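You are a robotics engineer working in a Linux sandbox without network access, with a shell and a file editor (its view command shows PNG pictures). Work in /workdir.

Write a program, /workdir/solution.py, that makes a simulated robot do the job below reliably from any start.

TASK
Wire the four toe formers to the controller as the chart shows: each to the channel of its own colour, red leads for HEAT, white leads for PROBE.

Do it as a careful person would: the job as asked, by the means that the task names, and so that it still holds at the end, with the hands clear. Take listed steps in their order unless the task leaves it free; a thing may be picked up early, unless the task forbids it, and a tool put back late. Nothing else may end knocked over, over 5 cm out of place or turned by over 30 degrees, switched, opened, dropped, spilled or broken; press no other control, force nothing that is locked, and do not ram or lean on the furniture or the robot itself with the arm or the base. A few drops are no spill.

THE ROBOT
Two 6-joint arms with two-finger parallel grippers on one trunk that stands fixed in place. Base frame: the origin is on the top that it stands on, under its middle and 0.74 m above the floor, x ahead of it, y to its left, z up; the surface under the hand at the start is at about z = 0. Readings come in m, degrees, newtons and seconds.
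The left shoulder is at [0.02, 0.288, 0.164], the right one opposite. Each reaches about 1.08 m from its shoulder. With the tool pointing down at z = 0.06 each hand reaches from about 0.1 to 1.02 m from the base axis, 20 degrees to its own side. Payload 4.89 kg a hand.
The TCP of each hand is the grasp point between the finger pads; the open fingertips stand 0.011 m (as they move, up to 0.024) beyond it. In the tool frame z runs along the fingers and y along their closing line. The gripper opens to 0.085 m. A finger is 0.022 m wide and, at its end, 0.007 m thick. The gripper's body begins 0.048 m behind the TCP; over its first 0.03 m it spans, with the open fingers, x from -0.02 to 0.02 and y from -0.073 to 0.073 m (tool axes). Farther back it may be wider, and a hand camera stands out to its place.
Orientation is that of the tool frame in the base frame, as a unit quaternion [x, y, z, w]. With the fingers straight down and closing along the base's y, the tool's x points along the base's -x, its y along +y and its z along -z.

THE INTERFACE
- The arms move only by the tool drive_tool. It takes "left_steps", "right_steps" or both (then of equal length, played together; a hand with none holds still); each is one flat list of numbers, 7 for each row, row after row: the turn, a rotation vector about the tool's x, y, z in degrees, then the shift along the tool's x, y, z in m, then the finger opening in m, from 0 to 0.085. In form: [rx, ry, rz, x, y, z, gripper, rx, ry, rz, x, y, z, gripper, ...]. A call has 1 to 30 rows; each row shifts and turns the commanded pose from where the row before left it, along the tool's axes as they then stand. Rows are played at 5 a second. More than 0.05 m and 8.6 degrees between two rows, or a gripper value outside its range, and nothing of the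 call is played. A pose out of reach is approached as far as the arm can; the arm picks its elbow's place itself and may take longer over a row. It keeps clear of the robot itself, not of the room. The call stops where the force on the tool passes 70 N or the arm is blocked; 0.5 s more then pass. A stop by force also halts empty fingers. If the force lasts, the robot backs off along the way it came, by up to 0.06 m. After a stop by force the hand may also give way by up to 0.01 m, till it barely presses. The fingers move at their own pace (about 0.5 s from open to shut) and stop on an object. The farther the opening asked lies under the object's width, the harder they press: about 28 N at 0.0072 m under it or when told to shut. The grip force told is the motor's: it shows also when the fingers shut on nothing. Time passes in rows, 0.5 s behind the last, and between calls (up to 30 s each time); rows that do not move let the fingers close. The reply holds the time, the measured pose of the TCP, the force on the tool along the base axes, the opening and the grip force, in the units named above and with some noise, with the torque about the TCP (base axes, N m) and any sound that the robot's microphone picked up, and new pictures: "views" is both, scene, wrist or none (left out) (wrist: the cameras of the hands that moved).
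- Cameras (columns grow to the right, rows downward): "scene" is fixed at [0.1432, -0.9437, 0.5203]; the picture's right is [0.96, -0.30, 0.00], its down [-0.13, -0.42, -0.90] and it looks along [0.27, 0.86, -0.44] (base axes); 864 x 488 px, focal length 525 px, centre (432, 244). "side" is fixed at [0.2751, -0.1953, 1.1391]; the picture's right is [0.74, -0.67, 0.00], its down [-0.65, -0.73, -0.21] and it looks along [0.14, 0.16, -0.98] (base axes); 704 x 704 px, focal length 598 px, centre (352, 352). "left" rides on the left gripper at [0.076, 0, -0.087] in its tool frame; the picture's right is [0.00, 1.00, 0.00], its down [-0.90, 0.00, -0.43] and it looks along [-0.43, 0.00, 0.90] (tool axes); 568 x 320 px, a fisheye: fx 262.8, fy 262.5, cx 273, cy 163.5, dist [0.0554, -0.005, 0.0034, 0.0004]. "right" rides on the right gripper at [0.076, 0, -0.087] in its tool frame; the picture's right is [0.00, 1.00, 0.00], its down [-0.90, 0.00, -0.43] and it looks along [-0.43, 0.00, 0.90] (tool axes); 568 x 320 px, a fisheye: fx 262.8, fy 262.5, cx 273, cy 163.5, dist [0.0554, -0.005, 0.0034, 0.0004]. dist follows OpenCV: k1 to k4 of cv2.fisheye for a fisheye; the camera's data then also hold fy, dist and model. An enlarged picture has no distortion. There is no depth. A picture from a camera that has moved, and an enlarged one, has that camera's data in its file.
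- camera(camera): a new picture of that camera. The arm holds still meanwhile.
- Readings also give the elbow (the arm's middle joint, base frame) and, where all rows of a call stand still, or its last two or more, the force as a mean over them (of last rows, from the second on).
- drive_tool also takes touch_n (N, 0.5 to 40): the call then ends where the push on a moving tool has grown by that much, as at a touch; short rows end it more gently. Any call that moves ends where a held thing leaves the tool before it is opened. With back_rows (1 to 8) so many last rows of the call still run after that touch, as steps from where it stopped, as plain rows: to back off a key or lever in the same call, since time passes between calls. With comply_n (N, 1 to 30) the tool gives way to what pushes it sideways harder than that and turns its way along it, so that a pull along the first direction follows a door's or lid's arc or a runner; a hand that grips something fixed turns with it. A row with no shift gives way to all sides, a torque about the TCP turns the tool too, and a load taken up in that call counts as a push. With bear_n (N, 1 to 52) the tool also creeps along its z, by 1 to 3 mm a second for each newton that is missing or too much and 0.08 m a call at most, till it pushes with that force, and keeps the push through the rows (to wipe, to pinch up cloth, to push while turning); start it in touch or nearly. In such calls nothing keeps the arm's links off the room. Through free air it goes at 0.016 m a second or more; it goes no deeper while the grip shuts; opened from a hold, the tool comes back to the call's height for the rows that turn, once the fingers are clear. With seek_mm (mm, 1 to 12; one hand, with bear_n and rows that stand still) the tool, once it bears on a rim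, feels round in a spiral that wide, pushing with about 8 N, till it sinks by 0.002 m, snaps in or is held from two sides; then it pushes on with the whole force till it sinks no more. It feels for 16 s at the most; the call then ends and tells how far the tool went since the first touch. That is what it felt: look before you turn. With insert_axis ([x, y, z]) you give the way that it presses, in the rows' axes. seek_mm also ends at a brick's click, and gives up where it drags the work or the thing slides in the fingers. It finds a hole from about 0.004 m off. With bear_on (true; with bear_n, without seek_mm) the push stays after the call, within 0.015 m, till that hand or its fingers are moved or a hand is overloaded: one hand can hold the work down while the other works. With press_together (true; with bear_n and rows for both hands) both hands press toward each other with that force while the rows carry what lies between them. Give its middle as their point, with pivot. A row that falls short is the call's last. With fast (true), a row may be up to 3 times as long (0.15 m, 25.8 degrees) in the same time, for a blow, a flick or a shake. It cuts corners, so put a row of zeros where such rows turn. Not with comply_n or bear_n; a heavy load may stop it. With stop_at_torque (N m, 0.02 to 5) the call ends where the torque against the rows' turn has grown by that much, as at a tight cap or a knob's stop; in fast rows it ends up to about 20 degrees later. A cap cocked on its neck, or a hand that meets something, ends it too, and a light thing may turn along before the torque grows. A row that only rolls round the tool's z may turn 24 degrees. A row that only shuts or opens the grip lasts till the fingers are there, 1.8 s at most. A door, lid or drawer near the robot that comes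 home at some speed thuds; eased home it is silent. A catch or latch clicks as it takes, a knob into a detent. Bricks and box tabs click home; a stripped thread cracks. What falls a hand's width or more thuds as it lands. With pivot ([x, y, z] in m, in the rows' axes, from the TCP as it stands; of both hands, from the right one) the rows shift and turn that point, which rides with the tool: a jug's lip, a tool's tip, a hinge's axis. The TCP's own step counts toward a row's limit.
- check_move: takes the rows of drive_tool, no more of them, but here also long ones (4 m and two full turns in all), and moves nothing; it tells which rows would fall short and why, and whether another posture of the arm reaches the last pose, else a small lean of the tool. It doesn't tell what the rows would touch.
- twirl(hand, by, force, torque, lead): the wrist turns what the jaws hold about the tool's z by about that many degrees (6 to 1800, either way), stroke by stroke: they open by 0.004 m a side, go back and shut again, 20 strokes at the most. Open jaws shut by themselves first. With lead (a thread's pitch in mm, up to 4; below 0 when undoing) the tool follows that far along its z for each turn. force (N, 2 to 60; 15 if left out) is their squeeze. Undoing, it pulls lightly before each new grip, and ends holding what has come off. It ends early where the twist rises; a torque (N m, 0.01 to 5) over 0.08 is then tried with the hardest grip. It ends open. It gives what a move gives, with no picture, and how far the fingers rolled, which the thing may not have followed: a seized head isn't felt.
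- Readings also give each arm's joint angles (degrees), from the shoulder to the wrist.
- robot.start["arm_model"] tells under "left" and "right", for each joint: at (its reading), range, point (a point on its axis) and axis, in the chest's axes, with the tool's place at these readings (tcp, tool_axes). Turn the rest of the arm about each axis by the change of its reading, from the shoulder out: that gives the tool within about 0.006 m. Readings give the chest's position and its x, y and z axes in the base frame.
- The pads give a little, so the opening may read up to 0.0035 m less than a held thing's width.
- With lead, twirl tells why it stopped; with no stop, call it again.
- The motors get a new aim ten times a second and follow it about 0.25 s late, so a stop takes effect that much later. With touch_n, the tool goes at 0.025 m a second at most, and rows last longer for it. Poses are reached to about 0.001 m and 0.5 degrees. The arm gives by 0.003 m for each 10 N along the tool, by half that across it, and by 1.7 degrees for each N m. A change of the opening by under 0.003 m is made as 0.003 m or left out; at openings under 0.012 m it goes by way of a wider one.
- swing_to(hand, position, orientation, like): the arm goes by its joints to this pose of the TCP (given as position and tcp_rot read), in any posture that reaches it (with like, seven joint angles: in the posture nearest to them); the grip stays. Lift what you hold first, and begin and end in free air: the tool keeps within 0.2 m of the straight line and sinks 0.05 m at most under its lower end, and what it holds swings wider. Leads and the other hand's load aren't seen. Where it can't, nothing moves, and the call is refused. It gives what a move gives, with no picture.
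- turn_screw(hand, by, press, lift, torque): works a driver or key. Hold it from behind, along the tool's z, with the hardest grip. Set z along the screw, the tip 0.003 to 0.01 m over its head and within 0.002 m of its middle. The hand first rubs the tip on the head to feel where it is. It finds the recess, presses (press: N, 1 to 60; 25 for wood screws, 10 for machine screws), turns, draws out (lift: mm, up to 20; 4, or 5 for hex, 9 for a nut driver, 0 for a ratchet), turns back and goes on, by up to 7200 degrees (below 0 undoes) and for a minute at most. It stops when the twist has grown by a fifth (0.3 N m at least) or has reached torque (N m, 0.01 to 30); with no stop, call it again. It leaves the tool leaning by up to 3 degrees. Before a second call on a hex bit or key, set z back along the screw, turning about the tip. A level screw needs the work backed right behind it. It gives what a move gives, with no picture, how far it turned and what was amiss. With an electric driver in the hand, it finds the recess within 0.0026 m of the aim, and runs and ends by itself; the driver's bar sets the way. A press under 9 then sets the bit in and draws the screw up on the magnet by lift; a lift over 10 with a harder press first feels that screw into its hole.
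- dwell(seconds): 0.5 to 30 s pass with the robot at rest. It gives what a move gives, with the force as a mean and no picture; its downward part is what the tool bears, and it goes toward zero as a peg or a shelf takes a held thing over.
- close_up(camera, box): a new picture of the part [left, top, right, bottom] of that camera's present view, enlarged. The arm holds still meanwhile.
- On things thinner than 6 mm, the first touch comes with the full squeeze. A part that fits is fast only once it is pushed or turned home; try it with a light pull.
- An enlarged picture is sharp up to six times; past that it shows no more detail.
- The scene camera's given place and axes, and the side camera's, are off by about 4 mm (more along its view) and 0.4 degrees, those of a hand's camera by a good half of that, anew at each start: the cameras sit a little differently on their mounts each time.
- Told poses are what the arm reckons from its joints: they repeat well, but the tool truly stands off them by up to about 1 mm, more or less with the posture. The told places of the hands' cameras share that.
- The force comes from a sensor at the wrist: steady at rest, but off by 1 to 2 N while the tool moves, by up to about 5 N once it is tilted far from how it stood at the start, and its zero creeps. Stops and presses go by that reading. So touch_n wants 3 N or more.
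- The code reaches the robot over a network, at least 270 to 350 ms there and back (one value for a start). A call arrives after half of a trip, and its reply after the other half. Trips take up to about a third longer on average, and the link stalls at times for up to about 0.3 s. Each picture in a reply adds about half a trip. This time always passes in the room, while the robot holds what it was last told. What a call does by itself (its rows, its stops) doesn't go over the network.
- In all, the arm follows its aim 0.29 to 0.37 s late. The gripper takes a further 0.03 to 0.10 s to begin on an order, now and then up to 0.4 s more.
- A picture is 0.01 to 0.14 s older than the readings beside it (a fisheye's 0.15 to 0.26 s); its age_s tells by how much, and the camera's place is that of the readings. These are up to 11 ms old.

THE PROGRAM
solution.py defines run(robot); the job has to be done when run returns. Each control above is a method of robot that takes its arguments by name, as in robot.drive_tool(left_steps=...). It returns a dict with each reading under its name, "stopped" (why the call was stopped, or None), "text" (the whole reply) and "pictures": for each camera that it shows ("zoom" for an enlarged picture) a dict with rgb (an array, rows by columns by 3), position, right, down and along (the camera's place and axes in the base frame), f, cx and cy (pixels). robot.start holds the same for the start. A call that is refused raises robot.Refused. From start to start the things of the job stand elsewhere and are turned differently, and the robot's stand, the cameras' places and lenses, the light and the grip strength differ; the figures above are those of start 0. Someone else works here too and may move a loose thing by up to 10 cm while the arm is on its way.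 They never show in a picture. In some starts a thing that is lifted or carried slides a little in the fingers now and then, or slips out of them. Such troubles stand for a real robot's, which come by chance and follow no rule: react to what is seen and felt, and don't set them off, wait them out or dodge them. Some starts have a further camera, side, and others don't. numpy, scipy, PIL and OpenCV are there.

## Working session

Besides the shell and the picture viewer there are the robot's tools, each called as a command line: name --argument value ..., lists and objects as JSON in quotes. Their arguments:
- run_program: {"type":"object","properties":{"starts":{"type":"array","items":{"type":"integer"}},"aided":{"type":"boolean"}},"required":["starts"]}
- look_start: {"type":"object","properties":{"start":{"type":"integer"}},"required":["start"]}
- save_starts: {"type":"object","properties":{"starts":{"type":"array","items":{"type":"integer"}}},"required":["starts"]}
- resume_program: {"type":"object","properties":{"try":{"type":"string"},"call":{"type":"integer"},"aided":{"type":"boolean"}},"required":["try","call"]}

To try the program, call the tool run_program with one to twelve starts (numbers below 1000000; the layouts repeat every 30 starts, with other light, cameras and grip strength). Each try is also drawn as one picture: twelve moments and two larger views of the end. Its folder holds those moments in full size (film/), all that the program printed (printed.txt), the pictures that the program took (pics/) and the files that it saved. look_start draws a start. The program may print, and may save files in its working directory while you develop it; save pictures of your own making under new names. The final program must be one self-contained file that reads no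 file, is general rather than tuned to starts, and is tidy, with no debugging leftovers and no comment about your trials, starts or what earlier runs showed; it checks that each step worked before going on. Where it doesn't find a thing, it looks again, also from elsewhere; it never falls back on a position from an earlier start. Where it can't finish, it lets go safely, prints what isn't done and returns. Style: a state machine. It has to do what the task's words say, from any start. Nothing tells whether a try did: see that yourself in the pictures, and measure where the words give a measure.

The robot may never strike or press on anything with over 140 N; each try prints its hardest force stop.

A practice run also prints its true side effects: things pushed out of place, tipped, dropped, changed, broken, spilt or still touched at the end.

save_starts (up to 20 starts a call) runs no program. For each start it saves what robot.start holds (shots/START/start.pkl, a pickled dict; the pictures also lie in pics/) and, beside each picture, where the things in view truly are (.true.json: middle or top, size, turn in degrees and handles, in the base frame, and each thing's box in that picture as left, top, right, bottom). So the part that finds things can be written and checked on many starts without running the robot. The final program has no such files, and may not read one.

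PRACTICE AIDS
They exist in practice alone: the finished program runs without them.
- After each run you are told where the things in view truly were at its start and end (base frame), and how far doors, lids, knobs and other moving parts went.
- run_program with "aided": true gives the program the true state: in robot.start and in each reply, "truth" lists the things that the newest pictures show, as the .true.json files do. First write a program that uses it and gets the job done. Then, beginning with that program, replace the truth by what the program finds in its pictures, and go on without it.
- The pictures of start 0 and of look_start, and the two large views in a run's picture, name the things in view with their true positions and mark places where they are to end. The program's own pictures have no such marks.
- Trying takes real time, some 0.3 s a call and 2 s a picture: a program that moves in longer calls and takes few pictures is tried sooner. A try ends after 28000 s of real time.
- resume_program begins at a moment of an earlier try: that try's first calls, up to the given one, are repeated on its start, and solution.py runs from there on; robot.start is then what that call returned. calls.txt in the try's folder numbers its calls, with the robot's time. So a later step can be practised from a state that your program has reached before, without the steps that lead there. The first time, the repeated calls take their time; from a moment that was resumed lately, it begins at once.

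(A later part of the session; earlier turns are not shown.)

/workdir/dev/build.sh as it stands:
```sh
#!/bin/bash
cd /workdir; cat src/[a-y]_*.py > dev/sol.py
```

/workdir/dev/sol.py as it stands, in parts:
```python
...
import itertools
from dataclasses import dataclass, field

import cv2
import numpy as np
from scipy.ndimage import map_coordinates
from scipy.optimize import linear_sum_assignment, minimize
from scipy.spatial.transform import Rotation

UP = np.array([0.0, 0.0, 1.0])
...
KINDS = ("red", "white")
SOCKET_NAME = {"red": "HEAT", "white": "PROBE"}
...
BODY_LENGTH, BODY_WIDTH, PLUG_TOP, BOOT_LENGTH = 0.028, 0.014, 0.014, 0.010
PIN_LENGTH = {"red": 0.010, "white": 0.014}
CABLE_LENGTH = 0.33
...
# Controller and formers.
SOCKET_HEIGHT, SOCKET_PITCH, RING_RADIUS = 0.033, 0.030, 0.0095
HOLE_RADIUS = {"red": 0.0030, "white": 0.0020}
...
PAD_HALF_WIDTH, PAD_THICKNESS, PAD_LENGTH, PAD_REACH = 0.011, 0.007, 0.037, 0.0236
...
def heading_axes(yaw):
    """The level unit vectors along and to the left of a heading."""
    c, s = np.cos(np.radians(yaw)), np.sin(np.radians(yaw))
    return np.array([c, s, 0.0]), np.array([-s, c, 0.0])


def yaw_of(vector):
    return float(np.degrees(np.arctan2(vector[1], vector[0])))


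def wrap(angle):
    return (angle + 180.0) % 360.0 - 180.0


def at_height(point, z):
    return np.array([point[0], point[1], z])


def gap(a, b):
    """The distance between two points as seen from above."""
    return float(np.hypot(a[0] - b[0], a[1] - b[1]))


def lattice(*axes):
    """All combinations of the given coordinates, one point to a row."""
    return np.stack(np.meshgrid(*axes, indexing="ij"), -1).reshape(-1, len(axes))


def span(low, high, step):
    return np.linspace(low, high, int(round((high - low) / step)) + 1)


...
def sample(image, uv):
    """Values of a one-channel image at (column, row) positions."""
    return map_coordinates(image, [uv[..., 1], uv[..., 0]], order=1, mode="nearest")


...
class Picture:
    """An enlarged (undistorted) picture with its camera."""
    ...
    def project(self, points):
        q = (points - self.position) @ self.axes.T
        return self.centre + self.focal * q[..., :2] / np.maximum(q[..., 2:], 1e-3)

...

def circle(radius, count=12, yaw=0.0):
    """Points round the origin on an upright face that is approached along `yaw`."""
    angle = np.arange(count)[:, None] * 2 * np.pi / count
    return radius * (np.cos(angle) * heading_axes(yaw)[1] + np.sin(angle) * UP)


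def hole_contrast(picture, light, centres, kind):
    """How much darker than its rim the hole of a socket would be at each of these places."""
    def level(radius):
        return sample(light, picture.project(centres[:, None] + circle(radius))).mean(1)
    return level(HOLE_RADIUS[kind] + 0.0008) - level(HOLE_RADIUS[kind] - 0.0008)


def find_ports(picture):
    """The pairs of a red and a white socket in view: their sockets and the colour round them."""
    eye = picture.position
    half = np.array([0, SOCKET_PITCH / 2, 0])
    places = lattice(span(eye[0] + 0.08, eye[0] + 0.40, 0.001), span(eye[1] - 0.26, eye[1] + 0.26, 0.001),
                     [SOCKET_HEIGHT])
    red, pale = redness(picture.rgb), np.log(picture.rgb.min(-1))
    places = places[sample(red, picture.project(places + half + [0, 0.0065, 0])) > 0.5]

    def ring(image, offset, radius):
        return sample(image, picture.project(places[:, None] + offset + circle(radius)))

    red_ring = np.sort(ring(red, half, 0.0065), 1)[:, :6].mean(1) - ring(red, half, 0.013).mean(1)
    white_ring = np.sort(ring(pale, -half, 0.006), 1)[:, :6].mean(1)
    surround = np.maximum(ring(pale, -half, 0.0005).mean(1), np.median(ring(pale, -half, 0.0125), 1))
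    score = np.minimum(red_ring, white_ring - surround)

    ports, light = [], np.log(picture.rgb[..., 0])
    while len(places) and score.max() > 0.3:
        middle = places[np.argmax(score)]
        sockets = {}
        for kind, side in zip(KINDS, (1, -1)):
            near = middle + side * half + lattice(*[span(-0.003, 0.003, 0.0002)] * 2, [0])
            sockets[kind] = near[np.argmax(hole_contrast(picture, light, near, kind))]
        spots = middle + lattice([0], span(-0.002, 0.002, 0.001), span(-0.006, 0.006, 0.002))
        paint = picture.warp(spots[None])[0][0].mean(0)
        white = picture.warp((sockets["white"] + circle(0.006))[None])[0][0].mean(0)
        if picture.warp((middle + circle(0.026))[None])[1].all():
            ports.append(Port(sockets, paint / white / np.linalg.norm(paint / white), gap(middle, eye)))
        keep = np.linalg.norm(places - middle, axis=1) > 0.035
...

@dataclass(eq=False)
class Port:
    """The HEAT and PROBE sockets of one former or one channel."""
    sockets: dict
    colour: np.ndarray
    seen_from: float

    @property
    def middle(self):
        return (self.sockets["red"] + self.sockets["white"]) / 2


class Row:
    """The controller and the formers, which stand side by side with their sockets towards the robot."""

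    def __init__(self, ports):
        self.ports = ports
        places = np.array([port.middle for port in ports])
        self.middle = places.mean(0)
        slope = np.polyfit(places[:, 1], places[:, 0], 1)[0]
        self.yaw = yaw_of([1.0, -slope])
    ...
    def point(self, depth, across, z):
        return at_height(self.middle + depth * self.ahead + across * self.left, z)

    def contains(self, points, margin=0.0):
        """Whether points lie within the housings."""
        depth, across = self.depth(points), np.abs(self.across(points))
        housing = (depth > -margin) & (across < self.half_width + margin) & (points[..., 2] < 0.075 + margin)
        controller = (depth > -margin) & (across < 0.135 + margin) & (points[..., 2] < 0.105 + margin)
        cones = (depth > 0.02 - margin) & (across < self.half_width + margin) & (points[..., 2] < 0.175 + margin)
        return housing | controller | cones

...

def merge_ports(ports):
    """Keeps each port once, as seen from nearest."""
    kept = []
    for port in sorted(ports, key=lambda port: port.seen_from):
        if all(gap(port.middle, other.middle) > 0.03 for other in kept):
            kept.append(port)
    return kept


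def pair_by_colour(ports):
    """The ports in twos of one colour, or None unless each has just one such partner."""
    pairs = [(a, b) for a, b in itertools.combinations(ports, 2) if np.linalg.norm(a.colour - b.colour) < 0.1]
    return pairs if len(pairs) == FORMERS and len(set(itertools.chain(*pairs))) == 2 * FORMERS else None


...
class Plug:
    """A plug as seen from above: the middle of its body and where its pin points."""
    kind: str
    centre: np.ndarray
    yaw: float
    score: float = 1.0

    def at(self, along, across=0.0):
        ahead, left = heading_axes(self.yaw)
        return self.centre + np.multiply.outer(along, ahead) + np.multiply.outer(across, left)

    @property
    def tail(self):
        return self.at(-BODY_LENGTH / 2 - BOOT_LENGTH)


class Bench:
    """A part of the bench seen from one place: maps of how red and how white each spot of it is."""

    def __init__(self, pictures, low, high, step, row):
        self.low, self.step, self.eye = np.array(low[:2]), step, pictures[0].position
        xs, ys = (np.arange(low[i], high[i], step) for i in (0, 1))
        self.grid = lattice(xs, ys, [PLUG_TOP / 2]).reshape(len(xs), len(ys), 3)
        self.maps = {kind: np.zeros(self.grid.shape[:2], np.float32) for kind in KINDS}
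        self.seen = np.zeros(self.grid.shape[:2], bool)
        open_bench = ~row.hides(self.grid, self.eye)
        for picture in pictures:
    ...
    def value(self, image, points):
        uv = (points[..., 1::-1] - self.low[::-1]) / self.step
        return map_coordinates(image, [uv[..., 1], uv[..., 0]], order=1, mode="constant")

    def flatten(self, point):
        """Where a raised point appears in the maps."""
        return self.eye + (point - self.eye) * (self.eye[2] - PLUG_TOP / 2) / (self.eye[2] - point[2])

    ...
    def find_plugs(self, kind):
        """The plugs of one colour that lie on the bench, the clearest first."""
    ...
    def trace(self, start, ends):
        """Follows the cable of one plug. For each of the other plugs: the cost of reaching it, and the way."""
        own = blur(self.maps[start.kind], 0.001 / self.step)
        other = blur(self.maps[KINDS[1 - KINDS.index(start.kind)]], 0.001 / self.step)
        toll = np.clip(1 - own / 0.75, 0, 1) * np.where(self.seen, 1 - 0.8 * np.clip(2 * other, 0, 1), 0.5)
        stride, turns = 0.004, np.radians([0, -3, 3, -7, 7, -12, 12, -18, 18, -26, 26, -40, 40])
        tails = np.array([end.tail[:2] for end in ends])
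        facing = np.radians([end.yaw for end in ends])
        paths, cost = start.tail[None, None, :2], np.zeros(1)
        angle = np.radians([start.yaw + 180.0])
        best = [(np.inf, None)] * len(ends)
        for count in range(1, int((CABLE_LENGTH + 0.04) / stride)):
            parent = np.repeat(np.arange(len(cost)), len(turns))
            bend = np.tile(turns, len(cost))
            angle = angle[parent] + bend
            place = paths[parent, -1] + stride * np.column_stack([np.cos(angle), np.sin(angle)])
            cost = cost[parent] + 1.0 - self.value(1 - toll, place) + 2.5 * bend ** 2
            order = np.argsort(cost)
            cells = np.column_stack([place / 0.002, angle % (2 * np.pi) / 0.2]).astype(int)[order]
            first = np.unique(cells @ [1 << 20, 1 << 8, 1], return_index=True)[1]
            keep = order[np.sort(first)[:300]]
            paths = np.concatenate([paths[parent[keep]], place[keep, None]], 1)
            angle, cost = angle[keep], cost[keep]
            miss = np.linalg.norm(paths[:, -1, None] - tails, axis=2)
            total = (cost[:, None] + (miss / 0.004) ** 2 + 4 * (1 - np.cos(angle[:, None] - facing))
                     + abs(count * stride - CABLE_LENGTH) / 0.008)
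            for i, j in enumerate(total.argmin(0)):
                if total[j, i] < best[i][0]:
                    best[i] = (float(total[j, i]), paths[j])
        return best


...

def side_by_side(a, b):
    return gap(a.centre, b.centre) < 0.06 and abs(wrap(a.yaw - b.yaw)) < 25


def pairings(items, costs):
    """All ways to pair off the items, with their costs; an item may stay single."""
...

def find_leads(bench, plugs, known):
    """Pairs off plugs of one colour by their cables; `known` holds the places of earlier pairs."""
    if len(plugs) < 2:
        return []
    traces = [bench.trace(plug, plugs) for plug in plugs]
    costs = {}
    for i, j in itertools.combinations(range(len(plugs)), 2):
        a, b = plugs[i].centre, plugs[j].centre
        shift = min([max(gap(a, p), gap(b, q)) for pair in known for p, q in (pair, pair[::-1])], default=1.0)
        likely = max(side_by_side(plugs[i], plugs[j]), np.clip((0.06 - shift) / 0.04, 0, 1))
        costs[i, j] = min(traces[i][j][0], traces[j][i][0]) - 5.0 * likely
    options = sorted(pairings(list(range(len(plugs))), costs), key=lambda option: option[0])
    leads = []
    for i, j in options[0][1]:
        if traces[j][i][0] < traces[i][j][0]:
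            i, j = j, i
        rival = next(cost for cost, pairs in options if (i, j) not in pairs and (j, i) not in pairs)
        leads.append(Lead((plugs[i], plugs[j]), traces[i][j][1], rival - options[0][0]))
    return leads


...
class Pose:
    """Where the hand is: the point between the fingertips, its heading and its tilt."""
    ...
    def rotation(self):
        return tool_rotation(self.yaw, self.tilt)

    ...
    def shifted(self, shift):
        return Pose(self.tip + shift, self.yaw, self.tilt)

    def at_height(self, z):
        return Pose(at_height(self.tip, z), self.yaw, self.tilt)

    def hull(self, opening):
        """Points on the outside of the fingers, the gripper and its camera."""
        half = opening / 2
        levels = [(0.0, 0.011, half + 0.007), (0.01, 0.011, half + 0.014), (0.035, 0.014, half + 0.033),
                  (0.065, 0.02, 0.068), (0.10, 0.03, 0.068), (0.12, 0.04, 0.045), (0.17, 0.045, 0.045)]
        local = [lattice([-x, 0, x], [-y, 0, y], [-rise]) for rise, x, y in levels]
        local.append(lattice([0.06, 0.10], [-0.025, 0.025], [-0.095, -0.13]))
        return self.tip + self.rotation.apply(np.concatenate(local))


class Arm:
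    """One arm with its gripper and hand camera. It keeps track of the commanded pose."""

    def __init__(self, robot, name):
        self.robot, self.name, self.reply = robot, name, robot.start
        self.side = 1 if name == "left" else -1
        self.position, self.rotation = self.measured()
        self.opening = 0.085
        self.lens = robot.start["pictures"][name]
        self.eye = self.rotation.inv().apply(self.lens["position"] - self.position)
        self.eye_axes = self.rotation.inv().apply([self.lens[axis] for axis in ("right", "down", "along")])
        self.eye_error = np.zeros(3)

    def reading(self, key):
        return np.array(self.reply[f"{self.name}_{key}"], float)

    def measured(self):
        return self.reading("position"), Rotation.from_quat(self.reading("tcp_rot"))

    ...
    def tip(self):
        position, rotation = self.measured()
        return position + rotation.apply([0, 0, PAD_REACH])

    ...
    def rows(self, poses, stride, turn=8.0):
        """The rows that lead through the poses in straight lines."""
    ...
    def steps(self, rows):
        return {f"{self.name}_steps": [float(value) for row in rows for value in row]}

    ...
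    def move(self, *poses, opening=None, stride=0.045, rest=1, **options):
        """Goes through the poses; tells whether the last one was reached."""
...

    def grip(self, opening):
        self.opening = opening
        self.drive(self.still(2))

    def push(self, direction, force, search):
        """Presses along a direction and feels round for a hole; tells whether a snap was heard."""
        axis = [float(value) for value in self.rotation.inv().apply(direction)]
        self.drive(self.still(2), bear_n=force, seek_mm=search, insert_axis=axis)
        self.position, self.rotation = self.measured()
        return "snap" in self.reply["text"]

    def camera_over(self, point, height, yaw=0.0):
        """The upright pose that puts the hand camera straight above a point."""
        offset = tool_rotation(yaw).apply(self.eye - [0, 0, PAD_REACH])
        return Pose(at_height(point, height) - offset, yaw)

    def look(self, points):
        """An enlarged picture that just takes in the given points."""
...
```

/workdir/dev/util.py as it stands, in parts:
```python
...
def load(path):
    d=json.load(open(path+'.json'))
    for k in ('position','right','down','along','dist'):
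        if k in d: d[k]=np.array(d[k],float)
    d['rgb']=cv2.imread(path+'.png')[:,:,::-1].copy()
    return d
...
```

```bash
cd /workdir && python3 - <<'E'
import re
s=open('src/a_head.py').read()
s=s.replace("SOCKET_HEIGHT, SOCKET_PITCH, RING_RADIUS = 0.033, 0.030, 0.0095","SOCKET_HEIGHT, SOCKET_PITCH, SEAT_DEPTH = 0.035, 0.030, 0.002")
s=s.replace("from dataclasses import dataclass, field\n","from dataclasses import dataclass\nfrom enum import Enum, auto\n")
s=s.replace("from scipy.optimize import linear_sum_assignment, minimize\n","")
s=s.rstrip()+'''

# Handling.
WORK_TILT = 12.0        # keeps the gripper's body off the controller while a plug goes in
TIP_HEIGHT = 0.0045     # fingertips pass over a cable that lies on the bench
CARRY_HEIGHT = 0.065    # a carried plug passes over those already plugged in
PUSH_FORCE = 26.0
CLOSE_EYE, SURVEY_EYE = 0.337, 0.505
MAX_SETBACKS = 14       # for one lead
'''
open('src/a_head.py','w').write(s)

s=open('src/d_panel.py').read()
a=s.index("    def contains("); b=s.index("def merge_ports")
s=s[:a]+'''    def height(self, points):
        """How high the housings stand at these places."""
        depth, across = self.depth(points), np.abs(self.across(points))
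        within = (depth > -0.002) & (across < self.half_width)
        return within * np.where(across < 0.135, 0.102, np.where(depth > 0.025, 0.175, 0.072))

    def hides(self, points, eye):
        """Whether the housings stand between an eye and points on the bench."""
        sight = (eye - points) / (eye[2] - points[..., 2:])
        return np.any([self.height(points + sight * z) > z for z in (0.0, 0.03, 0.065, 0.095)], axis=0)

    def roof(self):
        """Points on top of the housings."""
        local = lattice(span(0.002, 0.11, 0.006), span(0.001 - self.half_width, self.half_width - 0.001, 0.006))
        points = self.middle + local @ np.array([self.ahead, self.left])
        points[:, 2] = self.height(points)
        return points


'''+s[b:]
a=s.index("@dataclass(eq=False)\nclass Port"); b=s.index("class Row")
port=s[a:b]; s=s[:a]+s[b:]
s=s.replace("def circle(",port+"def circle(")
s=s.replace('''def circle(radius, count=12, yaw=0.0):
    """Points round the origin on an upright face that is approached along `yaw`."""
    angle = np.arange(count)[:, None] * 2 * np.pi / count
    return radius * (np.cos(angle) * heading_axes(yaw)[1] + np.sin(angle) * UP)
''','''def circle(radius):
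    """Points round the origin on a face that looks at the robot."""
    angle = np.radians(np.arange(0, 360, 30))
    return radius * np.column_stack([0 * angle, np.cos(angle), np.sin(angle)])
''')
a=s.index("def hole_contrast"); b=s.index("def find_ports")
s=s[:a]+'''def find_hole(picture, guess, kind, reach):
    """The middle of a socket's hole near a guess, and how much darker than its rim it is."""
    places = guess + lattice(*[span(-reach, reach, 0.0002)] * 2, [0])
    light = np.log(picture.rgb[..., 0])
    rim, hole = (sample(light, picture.project(places[:, None] + circle(HOLE_RADIUS[kind] + step))).mean(1)
                 for step in (0.0008, -0.0008))
    return places[np.argmax(rim - hole)], float(np.max(rim - hole))


'''+s[b:]
a=s.index("        sockets = {}\n"); b=s.index("        spots = ")
s=s[:a]+"        sockets = {kind: find_hole(picture, middle + side * half, kind, 0.003)[0] for kind, side in zip(KINDS, (1, -1))}\n"+s[b:]
s=s.replace("    ports, light = [], np.log(picture.rgb[..., 0])\n","    ports = []\n")
open('src/d_panel.py','w').write(s)

s=open('src/e_bench.py').read()
s=s.replace('''    score: float = 1.0
''','''    score: float = 1.0
    cable: np.ndarray = None    # its cable's run from the tail on, where that has been traced
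''')
s=s.replace('''        return self.at(-BODY_LENGTH / 2 - BOOT_LENGTH)
''','''        return self.at(-BODY_LENGTH / 2 - BOOT_LENGTH)

    def local(self, points):
        """How far points lie ahead of the middle, and how far to its left."""
        ahead, left = heading_axes(self.yaw)
        return (points - self.centre) @ ahead, (points - self.centre) @ left

    def outline(self):
        """Points on top of the body, the boot and the pin."""
        body = lattice(span(-0.013, 0.013, 0.0026), [-0.006, 0, 0.006])
        slim = np.concatenate([span(-0.024, -0.016, 0.004), span(0.016, 0.014 + PIN_LENGTH[self.kind], 0.004)])
        return np.concatenate([self.at(*body.T) + PLUG_TOP / 2 * UP, self.at(slim) + 0.003 * UP])
''')
s=s.replace('''        """Follows the cable of one plug. For each of the other plugs: the cost of reaching it, and the way."""''','''        """Follows the cable of one plug. For each end: the cost of reaching it, and the way there."""''')
s=s.replace('''        paths, cost = start.tail[None, None, :2], np.zeros(1)''','''        paths, cost, open_way = start.tail[None, None, :2], np.zeros(1), None''')
s=s.replace('''            miss = np.linalg''','''            if count * stride < CABLE_LENGTH:
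                open_way = paths[0]
            miss = np.linalg''')
s=s.replace("        return best\n",'''        return best, open_way

    def clutter(self, plug):
        """A map of everything but the given plug and the start of its cable."""
        along, across = plug.local(self.grid)
        slant = (plug.centre - self.eye) / self.eye[2]
        extra = 0.002 + PLUG_TOP / 2 * np.abs(np.array(heading_axes(plug.yaw)) @ slant)
        body = (np.abs(along) < BODY_LENGTH / 2 + extra[0]) & (np.abs(across) < BODY_WIDTH / 2 + extra[1])
        ends = (np.abs(along) < 0.03) & (np.abs(across) < np.where(along < 0, 0.004, 0.002) + extra[1])
        red = np.where((body | ends) & (plug.kind == "red"), 0, self.maps["red"])
        white = np.where((body & (plug.kind == "white")) | (ends & ~body), 0, self.maps["white"])
        return np.maximum(red, white) > 0.5

    def crowding(self, plug, along, opening):
        """The area in square mm that other things cover between and under the fingers of a grasp."""
        ahead, across = plug.local(self.grid[self.clutter(plug)])
        within = (np.abs(ahead - along) < PAD_HALF_WIDTH + 0.003) & (np.abs(across) < opening / 2 + 0.003)
        return within.sum() * (self.step * 1000) ** 2

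    def clearance(self, clutter):
        """A map of the distance to the nearest clutter or unseen spot."""
        return cv2.distanceTransform((self.seen & ~clutter).astype(np.uint8), cv2.DIST_L2, 3) * self.step

    def stroke(self, way, width):
        """A map of the band along a way."""
        band = np.zeros(self.seen.shape, np.uint8)
        pixels = ((way[:, 1::-1] - self.low[::-1]) / self.step).round().astype(np.int32)
        return cv2.polylines(band, [pixels], False, 1, int(width / self.step)) > 0

    def shows_seated(self, plug):
        """Whether a plug's colour shows where it would sit in its socket."""
        points = plug.at(*lattice(span(-0.013, -0.005, 0.002), [-0.004, -0.002, 0, 0.002, 0.004]).T)
        return self.value(self.maps[plug.kind], self.flatten(points + 0.005 * UP)).mean() > 0.3
''')
s=s.replace("(self.eye[2] - point[2])","(self.eye[2] - point[..., 2:])")
a=s.index("@dataclass(eq=False)\nclass Lead"); b=s.index("def side_by_side")
s=s[:a]+s[b:]
a=s.index("def find_leads")
s=s[:a]+'''def find_leads(bench, plugs, known):
    """Pairs off plugs of one colour by their cables; `known` holds the places of earlier pairs."""
    traces = []
    for plug in plugs:
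        ways, plug.cable = bench.trace(plug, plugs)
        traces.append(ways)
    costs = {}
    for i, j in itertools.combinations(range(len(plugs)), 2):
        a, b = plugs[i].centre, plugs[j].centre
        shift = min([max(gap(a, p), gap(b, q)) for pair in known for p, q in (pair, pair[::-1])], default=1.0)
        likely = max(side_by_side(plugs[i], plugs[j]), np.clip((0.06 - shift) / 0.04, 0, 1))
        costs[i, j] = min(traces[i][j][0], traces[j][i][0]) - 5.0 * likely
    pairs = min(pairings(list(range(len(plugs))), costs), key=lambda option: option[0])[1]
    for i, j in pairs:
        way = traces[i][j][1] if traces[i][j][0] < traces[j][i][0] else traces[j][i][1][::-1]
        plugs[i].cable, plugs[j].cable = way, way[::-1]
    return [(plugs[i], plugs[j]) for i, j in pairs]
'''
open('src/e_bench.py','w').write(s)

s=open('src/f_arm.py').read()
a=s.index("    def hull("); b=s.index("class Arm")
s=s[:a]+'''    def touches(self, points, opening):
        """Whether the hand would meet any of the points on its way down to this pose."""
        half = opening / 2
        sections = [(0.000, 0.005, 0.012, half + 0.008), (0.005, 0.012, 0.012, half + 0.012),     # from, to (up the
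                    (0.012, 0.035, 0.014, half + 0.015), (0.035, 0.060, 0.019, half + 0.034),     # tool), half depth,
                    (0.060, 0.100, 0.022, 0.070), (0.100, 0.300, 0.045, 0.070)]                   # half width
        for lift in (0.0, 0.03, 0.06):
            x, y, z = self.rotation.inv().apply(points - self.tip - lift * UP).T
            hit = (-z > 0.09) & (x > 0) & (x < 0.115) & (np.abs(y) < 0.03)
            for low, high, depth, width in sections:
                hit |= (low < -z) & (-z <= high) & (np.abs(x) < depth) & (np.abs(y) < width)
            if hit.any():
                return True
        return False


'''+s[b:]
s=s.replace('''        self.eye_error = np.zeros(3)

    def reading''','''        self.eye_error = np.zeros(3)
        self.base = np.array(robot.start["chest position"]) + robot.start["arm_model"][name]["point"][0]

    def reading''')
s=s.replace('''    def grip(self''','''    def reaches(self, *poses):
        return "fall short" not in self.robot.check_move(**self.steps(self.rows(poses, 0.3, 60.0)))["text"]

    def grip(self''')
s=s.replace('''    def measured(self):''','''    @property
    def pose(self):
        """The commanded pose."""
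        along, across = self.rotation.apply([[0, 0, 1], [0, 1, 0]])
        yaw = yaw_of(across) - 90.0
        tilt = np.degrees(np.arctan2(along @ heading_axes(yaw)[0], -along[2]))
        return Pose(self.position + PAD_REACH * along, wrap(yaw), tilt)

    def measured(self):''')
open('src/f_arm.py','w').write(s)
E
cat > src/g_job.py <<'E'


# ---------------------------------------------------------------- the job

@dataclass(eq=False)
class Socket:
    kind: str
    place: np.ndarray
    yaw: float
    pushed_home: bool = False
    filled: bool = False        # pushed home, and not seen empty since

    def plug(self, short=0.0):
        """A plug in this socket, or so far short of it."""
        back = BODY_LENGTH / 2 - SEAT_DEPTH + short
        return Plug(self.kind, self.place - back * heading_axes(self.yaw)[0], self.yaw)


@dataclass(eq=False)
class Link:
    """Two sockets that one lead has to join, the left one first."""
    name: str
    kind: str
    sockets: list
    side: int
    setbacks: int = 0

    @property
    def free(self):
        return [socket for socket in self.sockets if not socket.filled]

    @property
    def middle(self):
        return (self.sockets[0].place + self.sockets[1].place) / 2

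    @property
    def width(self):
        return gap(self.sockets[0].place, self.sockets[1].place)

    def loop(self):
        """About where the cable will hang once both plugs are in."""
        a, b = (socket.plug().tail for socket in self.sockets)
        t = span(0, 1, 0.02)[:, None]
        back = heading_axes(self.sockets[0].yaw)[0]
        curves = [a + (b - a) * t * t * (3 - 2 * t) - back * 3 * t * (1 - t) * pull for pull in span(0.05, 0.25, 0.01)]
        return min(curves, key=lambda c: abs(np.linalg.norm(np.diff(c, axis=0), axis=1).sum() - CABLE_LENGTH))


def colour_name(colour):
    hue = cv2.cvtColor(colour[None, None].astype(np.float32), cv2.COLOR_RGB2HSV)[0, 0, 0]
    hues = {"yellow": 50, "green": 130, "blue": 220, "purple": 275}
    return min(hues, key=lambda name: abs(wrap(hue - hues[name])))


def make_links(row, pairs):
    links = []
    for pair, kind in itertools.product(pairs, KINDS):
        places = sorted((port.sockets[kind] for port in pair), key=lambda place: -row.across(place))
        side = 1 if row.across(pair[0].middle + pair[1].middle - row.middle) > 0 else -1
        links.append(Link(f"{colour_name(pair[0].colour)} {SOCKET_NAME[kind]}", kind,
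                          [Socket(kind, place, row.yaw) for place in places], side))
    return links


def left_first(lead):
    """The plugs of a lead in the order in which they lie, looking along their pins."""
    a, b = lead
    left = heading_axes(a.yaw)[1] + heading_axes(b.yaw)[1]
    return (a, b) if (a.centre - b.centre) @ left > 0 else (b, a)


@dataclass
class Step:
    """A plug and the socket it is to go to; `anchor` is the socket that holds its other end, if any."""
    link: Link
    plug: Plug
    socket: Socket
    anchor: Socket = None


class State(Enum):
    CALIBRATE = auto()      # find where the hand cameras truly sit
    FIND_SOCKETS = auto()   # find the sockets and pair them by colour
    SURVEY = auto()         # find the plugs and which of them share a lead
    CHOOSE = auto()         # pick the next plug and its socket
    INSPECT = auto()        # look at that plug from close by and plan the grasp
    GRASP = auto()
    CARRY = auto()
    INSERT = auto()
    RELEASE = auto()
    PUT_DOWN = auto()       # lay the held plug on a free spot, to take it afresh
    TUG = auto()            # pull a plug that cannot be taken to a free spot by its cable
    VERIFY = auto()         # see that every socket holds its plug
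    FINISH = auto()


class Wiring:
    """The state machine. Each state is a method that returns the next state."""

    # Where the camera looks from, one after another while something is not found: (depth, outward) from the row.
    VIEWPOINTS = [(-0.175, 0.25), (-0.20, 0.12), (-0.15, 0.37), (-0.24, 0.25), (-0.18, -0.03)]

    def __init__(self, robot):
        self.robot = robot
        self.arms = {1: Arm(robot, "left"), -1: Arm(robot, "right")}
        self.side = 1
        self.row, self.links = None, []
        self.bench, self.loose, self.leads, self.anchors = None, [], [], {}
        self.known_pairs = []
        self.fruitless_looks = 0
        self.blocked, self.missed = [], []      # places where a plug was found hemmed in, or a grasp failed
        self.step, self.grasp, self.opening, self.hold = None, None, None, None

    def run(self):
        state = State.CALIBRATE
        while state is not None:
            state = getattr(self, state.name.lower())()

    @property
    def arm(self):
        return self.arms[self.side]

    def open_links(self, side):
        return [link for link in self.links if link.side == side and link.free and link.setbacks < MAX_SETBACKS]

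    def setback(self, what):
        self.step.link.setbacks += 1
        print(f"{self.step.link.name}: {what}")

    # ------------------------------------------------------------ looking

    def calibrate(self):
        for side, arm in self.arms.items():
            for x, y, z in ((0.33, 0.17, 0.12), (0.33, 0.10, 0.16), (0.36, 0.22, 0.22)):
                arm.move(Pose(np.array([x, side * y, z])), opening=0.03, rest=2)
                if arm.calibrate():
                    break
            self.park(arm)
        return State.FIND_SOCKETS

    def find_sockets(self):
        ports = []
        for x, y in ((0.36, 0.17), (0.33, 0.30), (0.40, 0.10), (0.30, 0.20)):
            for side, arm in self.arms.items():
                arm.move(Pose(np.array([x, side * y, 0.21]), tilt=20.0), opening=0.085, rest=2)
                ports = merge_ports(ports + find_ports(arm.look(
                    [(x + 0.13, side * y + shift, SOCKET_HEIGHT) for shift in (-0.27, 0.27)])))
                self.park(arm)
            pairs = pair_by_colour(ports)
            if pairs:
                self.row = Row(ports)
                self.links = make_links(self.row, pairs)
                return State.SURVEY
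        return State.FINISH

    def park(self, arm):
        """Takes an arm up and out of the other one's way."""
        pose = arm.pose
        arm.move(pose.at_height(max(pose.tip[2], 0.2)), Pose(np.array([0.38, arm.side * 0.46, 0.40])), rest=0)

    def view_bench(self, depth, outward):
        """Maps this side of the bench, and notes which of its plugs still sit in their sockets."""
        eye = self.row.point(depth, self.side * outward, 0.0)
        pose = self.arm.pose
        self.arm.move(pose.at_height(max(pose.tip[2], 0.15)), self.arm.camera_over(eye, SURVEY_EYE), opening=0.085, rest=2)
        corners = np.array([(-0.21, 0, 0), (0.27, 0, 0), (0, -0.21, 0), (0, 0.21, 0)])
        pictures = [self.arm.look(eye + [0, shift, 0] + corners) for shift in (-0.19 * self.side, 0.19 * self.side)]
        self.bench = Bench(pictures, eye - [0.22, 0.40, 0], eye + [0.31, 0.40, 0], 0.001, self.row)
        for socket in self.sockets():
            if socket.pushed_home and abs(socket.place[1] - eye[1]) < 0.28:
                socket.filled = self.bench.shows_seated(socket.plug())

    def sockets(self):
        return [socket for link in self.links for socket in link.sockets]

    def loose_plugs(self, bench, kind):
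        seated = [bench.flatten(socket.plug().centre) for socket in self.sockets() if socket.filled and socket.kind == kind]
        return [plug for plug in bench.find_plugs(kind) if all(gap(plug.centre, place) > 0.016 for place in seated)]

    def survey(self):
        if not self.open_links(self.side):
            return State.VERIFY
        self.view_bench(*self.VIEWPOINTS[self.fruitless_looks])
        self.loose, self.leads, self.anchors = [], [], {}
        for kind in KINDS:
            plugs = self.loose_plugs(self.bench, kind)[:9]
            self.loose += plugs
            for link in self.open_links(self.side):
                for socket in link.sockets:
                    if link.kind == kind and socket.filled:
                        plugs.append(Plug(kind, self.bench.flatten(socket.plug().centre), socket.yaw))
                        self.anchors[socket] = plugs[-1]
            self.leads += find_leads(self.bench, plugs, self.known_pairs)
        self.known_pairs = [(a.centre, b.centre) for a, b in self.leads]
        return State.CHOOSE

    def verify(self):
        if any(socket.pushed_home for link in self.links if link.side == self.side for socket in link.sockets):
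            self.view_bench(-0.175, 0.17)
        if self.open_links(self.side):
            return State.SURVEY
        self.park(self.arm)
        if self.side == -1:
            return State.FINISH
        self.side, self.fruitless_looks = -1, 0
        return State.SURVEY

    # ------------------------------------------------------------ planning

    def choose(self):
        links = self.open_links(self.side)
        if not links:
            return State.VERIFY
        begun = [link for link in links if len(link.free) == 1]
        self.step = self.second_plug(begun[0]) if begun else self.first_plug(links)
        if self.step:
            self.fruitless_looks = 0
            return State.INSPECT
        self.fruitless_looks += 1
        if self.fruitless_looks == len(self.VIEWPOINTS):
            self.fruitless_looks = 0
            for link in begun[:1] or links:
                link.setbacks = MAX_SETBACKS
        return State.SURVEY

    def second_plug(self, link):
        anchor = next(socket for socket in link.sockets if socket.filled)
        for a, b in self.leads + [lead[::-1] for lead in self.leads]:
            if a is self.anchors[anchor] and b in self.loose:
                return Step(link, b, link.free[0], anchor)
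        return None

    def first_plug(self, links):
        """The first step of that order of work in which finished cables cover the fewest loose plugs."""
        def outward(plug):
            return self.side * self.row.across(plug.centre)

        def ours(lead):
            beyond = [plug for plug in self.loose if plug.kind == lead[0].kind and plug not in lead and plug.score > 0.6
                      and outward(plug) > (outward(lead[0]) + outward(lead[1])) / 2]
            return len(beyond) < 2 * sum(link.kind == lead[0].kind for link in links)

        leads = [lead for lead in self.leads if all(plug in self.loose for plug in lead) and ours(lead)]
        choices = [(link, lead) for link in links for lead in leads if link.kind == lead[0].kind]
        if not choices:
            return None
        openings = {choice: self.opening_move(*choice) for choice in choices}
        cover = {(link, lead): sum(np.clip(1.5 - min(gap(point, plug.centre) for point in link.loop()) / 0.03, 0, 1)
                                   for plug in lead) for link in links for lead in leads}

        def cost(order):
            total = openings[order[0]][0]
            for i, (link, lead) in enumerate(order):
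                total += 20 * gap(link.middle, (lead[0].centre + lead[1].centre) / 2) ** 2
                total += sum(cover[link, later] + 0.3 * (link.width > other.width + 0.05) for other, later in order[i + 1:])
            return total

        for count in range(len(links), 0, -1):
            orders = [order for order in itertools.permutations(choices, count)
                      if len(set(itertools.chain(*order))) == 2 * count]
            if orders:
                return openings[min(orders, key=cost)[0]][1]

    def opening_move(self, link, lead):
        """The better way to begin a link with a lead, and its cost: it spreads the lead without crossing it."""
        moves = []
        plugs = left_first(lead)
        for plug, mate, socket, way in zip(plugs, plugs[::-1], link.sockets, (1, -1)):
            spread = way * (socket.place - mate.centre) @ self.row.left
            cost = 8 * max(0.0, 0.12 - spread) + 4 * max(0.0, spread - 0.22)
            cost += self.hindrance(plug) + 0.4 * self.hindrance(mate)
            moves.append((cost, Step(link, plug, socket)))
        return min(moves, key=lambda move: move[0])

    def hindrance(self, plug):
        crowded = self.bench.crowding(plug, -0.004, 0.020) > 20
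        return 1.5 * crowded + 5.0 * any(gap(plug.centre, place) < 0.008 for place in self.blocked)

    def obstacles(self, plugs):
        seated = [socket.plug() for socket in self.sockets() if socket.filled]
        return np.concatenate([self.row.roof()] + [plug.outline() for plug in plugs + seated])

    def free_spot(self):
        """A place for the present plug on the bench: near, clear, in reach, and with slack in its cable."""
        plug, bench = self.step.plug, self.bench
        clutter = bench.clutter(plug) & ~bench.stroke(plug.cable[:25], 0.008)
        local = lattice(span(-0.21, -0.07, 0.005), self.row.across(plug.centre) + span(-0.2, 0.2, 0.005))
        spots = np.array([self.row.point(depth, across, PLUG_TOP / 2) for depth, across in local])
        room = bench.value(bench.clearance(clutter), spots[:, None] + span(-0.03, 0.02, 0.01)[:, None] * self.row.ahead)
        score = np.minimum(room.min(1), 0.032) - 0.1 * np.linalg.norm(spots - plug.centre, axis=1)
        score -= np.linalg.norm(spots[:, :2] - self.arm.base[:2], axis=1) < 0.315
        if self.step.anchor:
            score -= np.linalg.norm(spots - self.step.anchor.plug().centre, axis=1) > 0.25
        for place in self.blocked + self.missed:
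            score -= 0.02 * (np.linalg.norm(spots - place, axis=1) < 0.03)
        return Plug(plug.kind, spots[np.argmax(score)], self.row.yaw)

    # ------------------------------------------------------------ handling

    def close_view(self, point, yaw):
        self.arm.move(self.arm.camera_over(point, CLOSE_EYE, float(np.clip(yaw, -60, 60))), opening=0.026, rest=2)
        picture = self.arm.look(point + lattice([-0.055, 0.055], [-0.055, 0.055], [0]))
        return Bench([picture], point - 0.055, point + 0.055, 0.0005, self.row)

    def inspect(self):
        expected = self.step.plug
        close = self.close_view(expected.centre, expected.yaw)
        near = [plug for kind in KINDS for plug in self.loose_plugs(close, kind)]
        plug = min((plug for plug in near if plug.kind == expected.kind), default=None,
                   key=lambda plug: gap(plug.centre, expected.centre))
        if plug is None or gap(plug.centre, expected.centre) > 0.012:
            self.setback("the plug is not where it was seen")
            return State.SURVEY
        plug.cable, self.step.plug = expected.cable, plug
        others = [other for other in near if other is not plug]
        others += [other for other in self.loose if gap(other.centre, expected.centre) > 0.04]
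        misses = sum(gap(plug.centre, place) < 0.008 for place in self.missed)
        if misses < 2 and self.plan_grasp(close, plug, self.obstacles(others)):
            return State.GRASP
        if self.step.anchor or any(gap(plug.centre, place) < 0.008 for place in self.blocked):
            return State.TUG
        self.blocked.append(plug.centre)
        return State.CHOOSE

    def plan_grasp(self, close, plug, obstacles):
        """Looks for a grasp with nothing else between the fingers, nothing in the hand's way, and in reach."""
        grips = [(along, opening) for along in (-0.002, -0.005, -0.008) for opening in (0.026, 0.022, 0.019)
                 if close.crowding(plug, along, opening) < 6]
        for tilt in (WORK_TILT, 0.0, -12.0, -25.0):
            height = max(TIP_HEIGHT, 0.002 + PAD_HALF_WIDTH * np.sin(np.radians(abs(tilt))))
            for along, opening in grips:
                grasp = Pose(at_height(plug.at(along), height), plug.yaw, tilt)
                if not grasp.touches(obstacles, opening):
                    if not self.arm.reaches(grasp.at_height(0.12), grasp):
                        break
                    self.grasp, self.opening = grasp, opening
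                    return True
        return False

    def grasp_plug(self):
        pass

    def holding(self):
        return abs(self.arm.width - BODY_WIDTH) < 0.0015

    def holding_pose(self, plug):
        """The pose in which the held plug lies as given."""
        along, rise = self.hold
        return Pose(plug.at(along) + rise * UP, plug.yaw, self.grasp.tilt)

    def let_go(self, opening):
        self.arm.grip(opening)
        pose = self.arm.pose
        self.arm.move(pose.at_height(pose.tip[2] + 0.03), stride=0.015, rest=0)

    def take(self):
        arm, plug = self.arm, self.step.plug
        if arm.move(self.grasp.at_height(0.12), self.grasp.at_height(0.022), opening=self.opening, rest=0):
            arm.move(self.grasp, stride=0.005, touch_n=6.0)
        if arm.tip[2] < self.grasp.tip[2] + 0.002:
            arm.grip(0.0)
            if self.holding():
                self.hold = plug.local(arm.tip)[0], arm.tip[2] - plug.centre[2]
                return State.CARRY if self.grasp.tilt == WORK_TILT else State.PUT_DOWN
        self.setback("the grasp failed")
        self.missed.append(plug.centre)
        self.let_go(self.opening)
        return State.SURVEY

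    def lost(self):
        self.setback("the plug slipped out of the fingers")
        self.let_go(0.026)
        return State.SURVEY

    def carry(self):
        plug, socket, row = self.step.plug, self.step.socket, self.row
        depth = min(row.depth(plug.centre), -0.075)
        lane = [Plug(plug.kind, at_height(plug.centre, CARRY_HEIGHT), plug.yaw),
                Plug(plug.kind, row.point(depth, row.across(plug.centre), CARRY_HEIGHT), plug.yaw),
                Plug(plug.kind, row.point(max(depth, -0.115), row.across(socket.place), CARRY_HEIGHT), row.yaw)]
        standoff = self.holding_pose(socket.plug(PIN_LENGTH[plug.kind] + 0.014))
        arrived = self.arm.move(*map(self.holding_pose, lane), standoff.shifted(0.015 * UP), standoff, stride=0.025, rest=2)
        if not self.holding():
            return self.lost()
        if not arrived:
            self.setback("the way to the socket was not free")
            return State.PUT_DOWN
        return State.INSERT

    def insert(self):
        arm, socket, row = self.arm, self.step.socket, self.row
        picture = arm.look([socket.place + 0.016 * UP, socket.place - 0.08 * row.ahead])
        place, contrast = find_hole(picture, socket.place, socket.kind, 0.005)
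        if contrast > 0.4:
            socket.place = place
        ready = self.holding_pose(socket.plug(PIN_LENGTH[socket.kind] + 0.006))
        for search in (7.0, 11.0):
            if not (arm.move(ready, stride=0.01, rest=0) and self.holding()):
                break
            if arm.push(row.ahead, PUSH_FORCE, search):
                socket.pushed_home = socket.filled = True
                return State.RELEASE
            arm.move(arm.pose.shifted(-(PIN_LENGTH[socket.kind] + 0.006) * row.ahead), stride=0.01, rest=0)
        if not self.holding():
            return self.lost()
        self.setback("the plug did not snap in")
        return State.PUT_DOWN

    def release(self):
        self.let_go(0.019)
        seat = self.bench.flatten(self.step.socket.plug().centre)
        self.known_pairs = [tuple(seat if gap(place, self.step.plug.centre) < 0.015 else place for place in pair)
                            for pair in self.known_pairs]
        self.blocked, self.missed = [], []
        return State.SURVEY

    def put_down(self):
        arm, here = self.arm, self.arm.pose
        goal = self.holding_pose(self.free_spot())
        back = here.shifted(-max(0.0, self.row.depth(here.tip) + 0.07) * self.row.ahead)
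        arm.move(here.at_height(CARRY_HEIGHT), back.at_height(CARRY_HEIGHT), goal.at_height(CARRY_HEIGHT),
                 goal.shifted(0.015 * UP), stride=0.025, rest=0)
        arm.move(arm.pose.at_height(goal.tip[2]), stride=0.004, touch_n=3.0)
        self.step.link.setbacks += 1
        self.let_go(0.026)
        return State.SURVEY

    def tug(self):
        arm, plug = self.arm, self.step.plug
        self.setback("the plug is hemmed in; pulling it clear")
        goal, cable = self.free_spot(), np.column_stack([plug.cable, np.zeros(len(plug.cable))])
        room = self.bench.clearance(self.bench.clutter(plug) & ~self.bench.stroke(cable[:45], 0.009))
        obstacles = self.obstacles([other for other in self.loose if gap(other.centre, plug.centre) > 0.008])
        options = []
        for i in range(4, 36):
            yaw = yaw_of(cable[i - 3] - cable[i + 3])
            clear = min(self.bench.value(room, cable[i - 3:i + 4]).min(), 0.016)
            clear -= 0.01 * sum(gap(cable[i], place) < 0.01 for place in self.missed)
            options.append((0.00004 * i - clear, i, yaw))
        for (_, i, yaw), tilt in itertools.product(sorted(options)[:12], (0.0, -15.0, -28.0)):
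            flip = 180.0 * (abs(yaw) > 110)
            height = 0.0005 + 0.009 * np.sin(np.radians(-tilt))
            pinch = Pose(at_height(cable[i], height), wrap(yaw + flip), tilt)
            end = Pose(at_height(goal.tail - 0.004 * i * self.row.ahead, height + 0.005), goal.yaw if not flip else pinch.yaw, tilt)
            if not pinch.touches(obstacles, 0.018) and arm.reaches(pinch.at_height(0.12), pinch, end):
                break
        else:
            return State.SURVEY
        arm.move(pinch.at_height(0.12), pinch.at_height(0.02), opening=0.018, rest=0)
        if not arm.move(pinch.shifted(-0.001 * UP), stride=0.004, touch_n=4.0):
            arm.move(arm.pose.shifted(0.0005 * UP), rest=0)
        arm.grip(0.0)
        if 0.001 < arm.width < 0.009:
            arm.move(pinch.shifted(0.005 * UP), end.shifted(0.02 * self.row.ahead), end, stride=0.01, touch_n=5.0)
        self.missed.append(pinch.tip)
        self.let_go(0.016)
        return State.SURVEY

    def finish(self):
        if not self.links:
            print("Not done: the sockets of the four formers and their channels were not found.")
        for link in self.links:
            if link.free:
                print(f"Not done: {link.name}")
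        return None


def run(robot):
    Wiring(robot).run()
E
python3 - <<'E'
s=open('/workdir/src/g_job.py').read()
s=s.replace("    def grasp_plug(self):\n        pass\n\n","").replace("    GRASP = auto()","    TAKE = auto()").replace("State.GRASP","State.TAKE")
open('/workdir/src/g_job.py','w').write(s)
E
cat > dev/hooks.py <<'E'


# ======== development hooks
import pickle, base64, time as _time
np.set_printoptions(precision=1, suppress=True, linewidth=200)
RESUME=None
class Proxy:
    def __init__(s,robot): s._r=robot; s.n=0; s.t=0; s.start=robot.start; s.Refused=robot.Refused
    def __getattr__(s,k):
        f=getattr(s._r,k)
        def g(**a):
            s.n+=1; r=f(**a); s.t=r.get('time',s.t)
            if k=='drive_tool':
                h='left' if 'left_steps' in a else 'right'
                p=np.array(r[h+'_position'])+Rotation.from_quat(r[h+'_tcp_rot']).apply([0,0,PAD_REACH])
                L('   #%d %s n%d %s tip%s F%s w%.1f'%(s.n,h[0],len(a[h+'_steps'])//7,','.join(x[:5] for x in a if x not in('views',h+'_steps','insert_axis','bear_n')),p*1e3,np.array(r[h+'_contact_force']),r[h+'_grip_width']*1e3),(r['stopped'] or '')[:90].replace('stopped in ',''),*[l for l in r['text'].split('\n') if l.startswith('heard') or 'went since' in l])
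            if k=='check_move' and 'short' in r['text']: L('   #%d check'%s.n,r['text'][:110])
            return r
        return g
def L(*a):
    with open('log.txt','a') as f: print(*a,file=f)
def print(*a,file=None,**k):
    import builtins
    if file is None: L('!!',*a)
    else: builtins.print(*a,file=file,**k)
def draw(B,W,plugs,name,ways=True):
    im=np.dstack([np.maximum(B.maps['red'],B.maps['white']),B.maps['white'],np.maximum(B.maps['white'],0.3*~B.seen)]); im=(im*200).astype(np.uint8).copy()
    px=lambda P:tuple(int(v) for v in ((np.array(P)[1::-1]-B.low[::-1])/B.step).round())
    for p in plugs:
        cv2.line(im,px(p.centre),px(p.at(0.025)),(0,255,0),1)
        if p.score<0.8: cv2.putText(im,'%.2f'%p.score,px(p.at(0.04,-0.015)),0,0.4,(0,255,255))
    if ways:
        for a,b in W.leads: cv2.polylines(im,[np.array([px(q) for q in a.cable])],False,(0,120,255),1)
    if W.step and ways: cv2.circle(im,px(W.step.plug.centre),20,(255,255,0)); cv2.circle(im,px(W.step.socket.place),6,(255,255,0))
    cv2.imwrite(name,im[...,::-1])
_cv=Wiring.close_view
def close_view(self,p,y):
    self._close=_cv(self,p,y); return self._close
Wiring.close_view=close_view
def run(robot):
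    P=Proxy(robot)
    state=State.CALIBRATE
    if RESUME:
        d=pickle.loads(base64.b64decode(RESUME)); P.n=d['n']; P.start={**d['start'],**{k:v for k,v in robot.start.items() if k not in('pictures','arm_model')}}
        W=Wiring(P); state=State.SURVEY
        for s in (1,-1): W.arms[s].__dict__.update(d['arms'][s])
        W.row=Row.__new__(Row); W.row.__dict__.update(d['row'])
        W.links=[Link(**{**l,'sockets':[Socket(**x) for x in l['sockets']]}) for l in d['links']]
        W.__dict__.update(d['w'])
    else: W=Wiring(P)
    st={k:v for k,v in P.start.items() if k!='pictures'}; st['pictures']={h:{**P.start['pictures'][h],'rgb':np.zeros((320,568,0))} for h in('left','right')}
    t00=_time.process_time()
    while state is not None:
        if state is State.SURVEY:
            pickle.dump(dict(n=P.n,start=st,arms={s:{k:v for k,v in a.__dict__.items() if k in('position','rotation','opening','eye','eye_axes','eye_error')} for s,a in W.arms.items()},
              row={k:v for k,v in W.row.__dict__.items() if k!='ports'},links=[{**l.__dict__,'sockets':[x.__dict__ for x in l.sockets]} for l in W.links],
              w={k:W.__dict__[k] for k in SAVED}),open('state_%03d.pkl'%P.n,'wb'))
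        L('%s #%d t%.0f'%(state.name,P.n,P.t)); n0=P.n; old=state
        state=getattr(W,state.name.lower())()
        if old is State.CHOOSE:
            draw(W.bench,W,W.loose,'b_%03d.png'%n0)
            if W.step: L('  ->',W.step.link.name,'2nd' if W.step.anchor else '1st',W.step.plug.centre[:2]*1e3,round(W.step.plug.yaw),'%.2f'%W.step.plug.score,'to',W.step.socket.place[:2]*1e3)
        if old is State.VERIFY and W.bench: draw(W.bench,W,[],'b_%03dv.png'%n0,False)
        if old is State.INSPECT:
            draw(W._close,W,[W.step.plug],'c_%03d.png'%n0,False)
            if state is State.TAKE: L('  grasp',W.step.plug.centre[:2]*1e3,round(W.step.plug.yaw),'along %.0f'%(W.step.plug.local(W.grasp.tip)[0]*1e3),W.opening,W.grasp.tilt)
    L('END filled',sum(s.filled for s in W.sockets()),'t%.0f'%P.t,'cpu %.0f'%(_time.process_time()-t00))
SAVED=('side','known_pairs','fruitless_looks','blocked','missed')
E
cat > dev/mk.sh <<'E'
#!/bin/bash
# mk.sh [state.pkl]  -> solution.py with development hooks
cd /workdir; dev/build.sh; cat dev/sol.py dev/hooks.py > solution.py
if [ -n "$1" ]; then echo "RESUME='$(base64 -w0 $1)'" >> solution.py; fi
python3 -c "import solution" && python3 -m pyflakes dev/sol.py 2>/dev/null
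E
chmod +x dev/mk.sh; dev/mk.sh
cat > dev/t_off.py <<'E'
# offline smoke test of the planning on saved pictures
import sys; sys.path.insert(0,'dev')
from sol import *
import pickle, time
np.set_printoptions(precision=0, suppress=True, linewidth=200)
for st in [0, 2, 3, 5, 9, 10, 13, 14, 15, 17, 18, 19]:
  D=pickle.load(open(f'runs/007_start{st}/data.pkl','rb'))
  class R: start=pickle.load(open(f'shots/{st}/start.pkl','rb'))
  W=Wiring(R); ports=merge_ports([p for s in (1,-1) for p in find_ports(Picture(D['pan',s]))]); W.row=Row(ports); W.links=make_links(W.row,pair_by_colour(ports))
  for s in (1,-1):
    W.side=s; t=time.time(); W.known_pairs=[]
    def vb(*a):
      pics=[Picture(c) for c in D['mos',s]]; eye=pics[0].position
      W.bench=Bench(pics, eye - [0.22, 0.40, 0], eye + [0.31, 0.40, 0], 0.001, W.row)
    W.view_bench=vb; W.survey(); W.choose(); S=W.step
    print(st,s,'%.1fs'%(time.time()-t),S.link.name,S.plug.centre[:2]*1e3,S.socket.place[1:2]*1e3,[W.hindrance(p) for p in W.loose].count(1.5),W.free_spot().centre[:2]*1e3)
E
python3 dev/t_off.py
```

```text
0 1 1.4s yellow HEAT [352.  66.] [29.] 0 [353.  66.]
0 -1 1.5s purple HEAT [ 412. -277.] [-158.] 2 [ 401. -277.]
2 1 1.5s yellow HEAT [353. 195.] [228.] 1 [354. 195.]
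2 -1 1.3s purple HEAT [391. -93.] [-58.] 1 [392. -93.]
3 1 1.5s green PROBE [361. 261.] [36.] 1 [362. 256.]
3 -1 1.2s purple HEAT [ 368. -126.] [-60.] 0 [ 370. -126.]
5 1 1.3s yellow HEAT [398. 134.] [179.] 0 [396. 134.]
5 -1 1.6s purple HEAT [ 360. -162.] [-109.] 0 [ 396. -172.]
9 1 1.3s yellow PROBE [384. 124.] [-2.] 0 [385. 124.]
9 -1 1.6s purple HEAT [ 407. -210.] [-159.] 0 [ 398. -210.]
10 1 1.4s yellow HEAT [344.  62.] [28.] 0 [345.  62.]
10 -1 1.6s blue PROBE [ 422. -163.] [-389.] 0 [ 398. -168.]
13 1 1.3s yellow HEAT [387.  89.] [130.] 0 [388.  89.]
13 -1 1.6s purple HEAT [ 363. -198.] [-157.] 0 [ 363. -203.]
14 1 1.4s yellow HEAT [394.  63.] [29.] 0 [395.  63.]
14 -1 1.5s purple HEAT [ 329. -205.] [-157.] 0 [ 341. -210.]
15 1 1.4s yellow HEAT [325.  79.] [127.] 0 [331. 139.]
15 -1 1.9s purple HEAT [ 336. -189.] [-158.] 1 [ 316. -169.]
17 1 1.2s yellow HEAT [406.  95.] [131.] 2 [396. 105.]
17 -1 1.6s purple HEAT [ 389. -217.] [-155.] 1 [ 389. -217.]
18 1 1.5s green PROBE [395.  -4.] [200.] 0 [395.  -4.]
18 -1 1.8s purple HEAT [ 415. -202.] [-157.] 0 [ 399. -202.]
19 1 1.3s yellow HEAT [374.  98.] [130.] 0 [376.  98.]
19 -1 1.6s purple HEAT [ 373. -202.] [-158.] 0 [ 371. -207.]
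```

```bash
cd /workdir && python3 - <<'E'
s=open('/workdir/src/g_job.py').read()
s=s.replace('''        if self.step.anchor or any(gap(plug.centre, place) < 0.008 for place in self.blocked):
            return State.TUG
        self.blocked.append(plug.centre)
        return State.CHOOSE
''','''        no_choice = self.step.anchor or any(gap(plug.centre, place) < 0.008 for place in self.blocked)
        self.blocked.append(plug.centre)
        return State.TUG if no_choice else State.CHOOSE
''')
open('/workdir/src/g_job.py','w').write(s)
E
dev/mk.sh
cat > dev/sum.sh <<'E'
#!/bin/bash
for d in $(ls -d /workdir/runs/$1_start* | sort -t t -k4 -n); do echo "== $(basename $d) $(tail -1 $d/log.txt | cut -c1-100) $(grep -c . $d/printed.txt)"; awk '/^[A-Z_]+ #/{st=$2} /^!!/{print "   ",st,$0}' $d/log.txt | cut -c1-100 | head -${2:-12}; done
E
chmod +x dev/sum.sh
```

```text
(no output)
```

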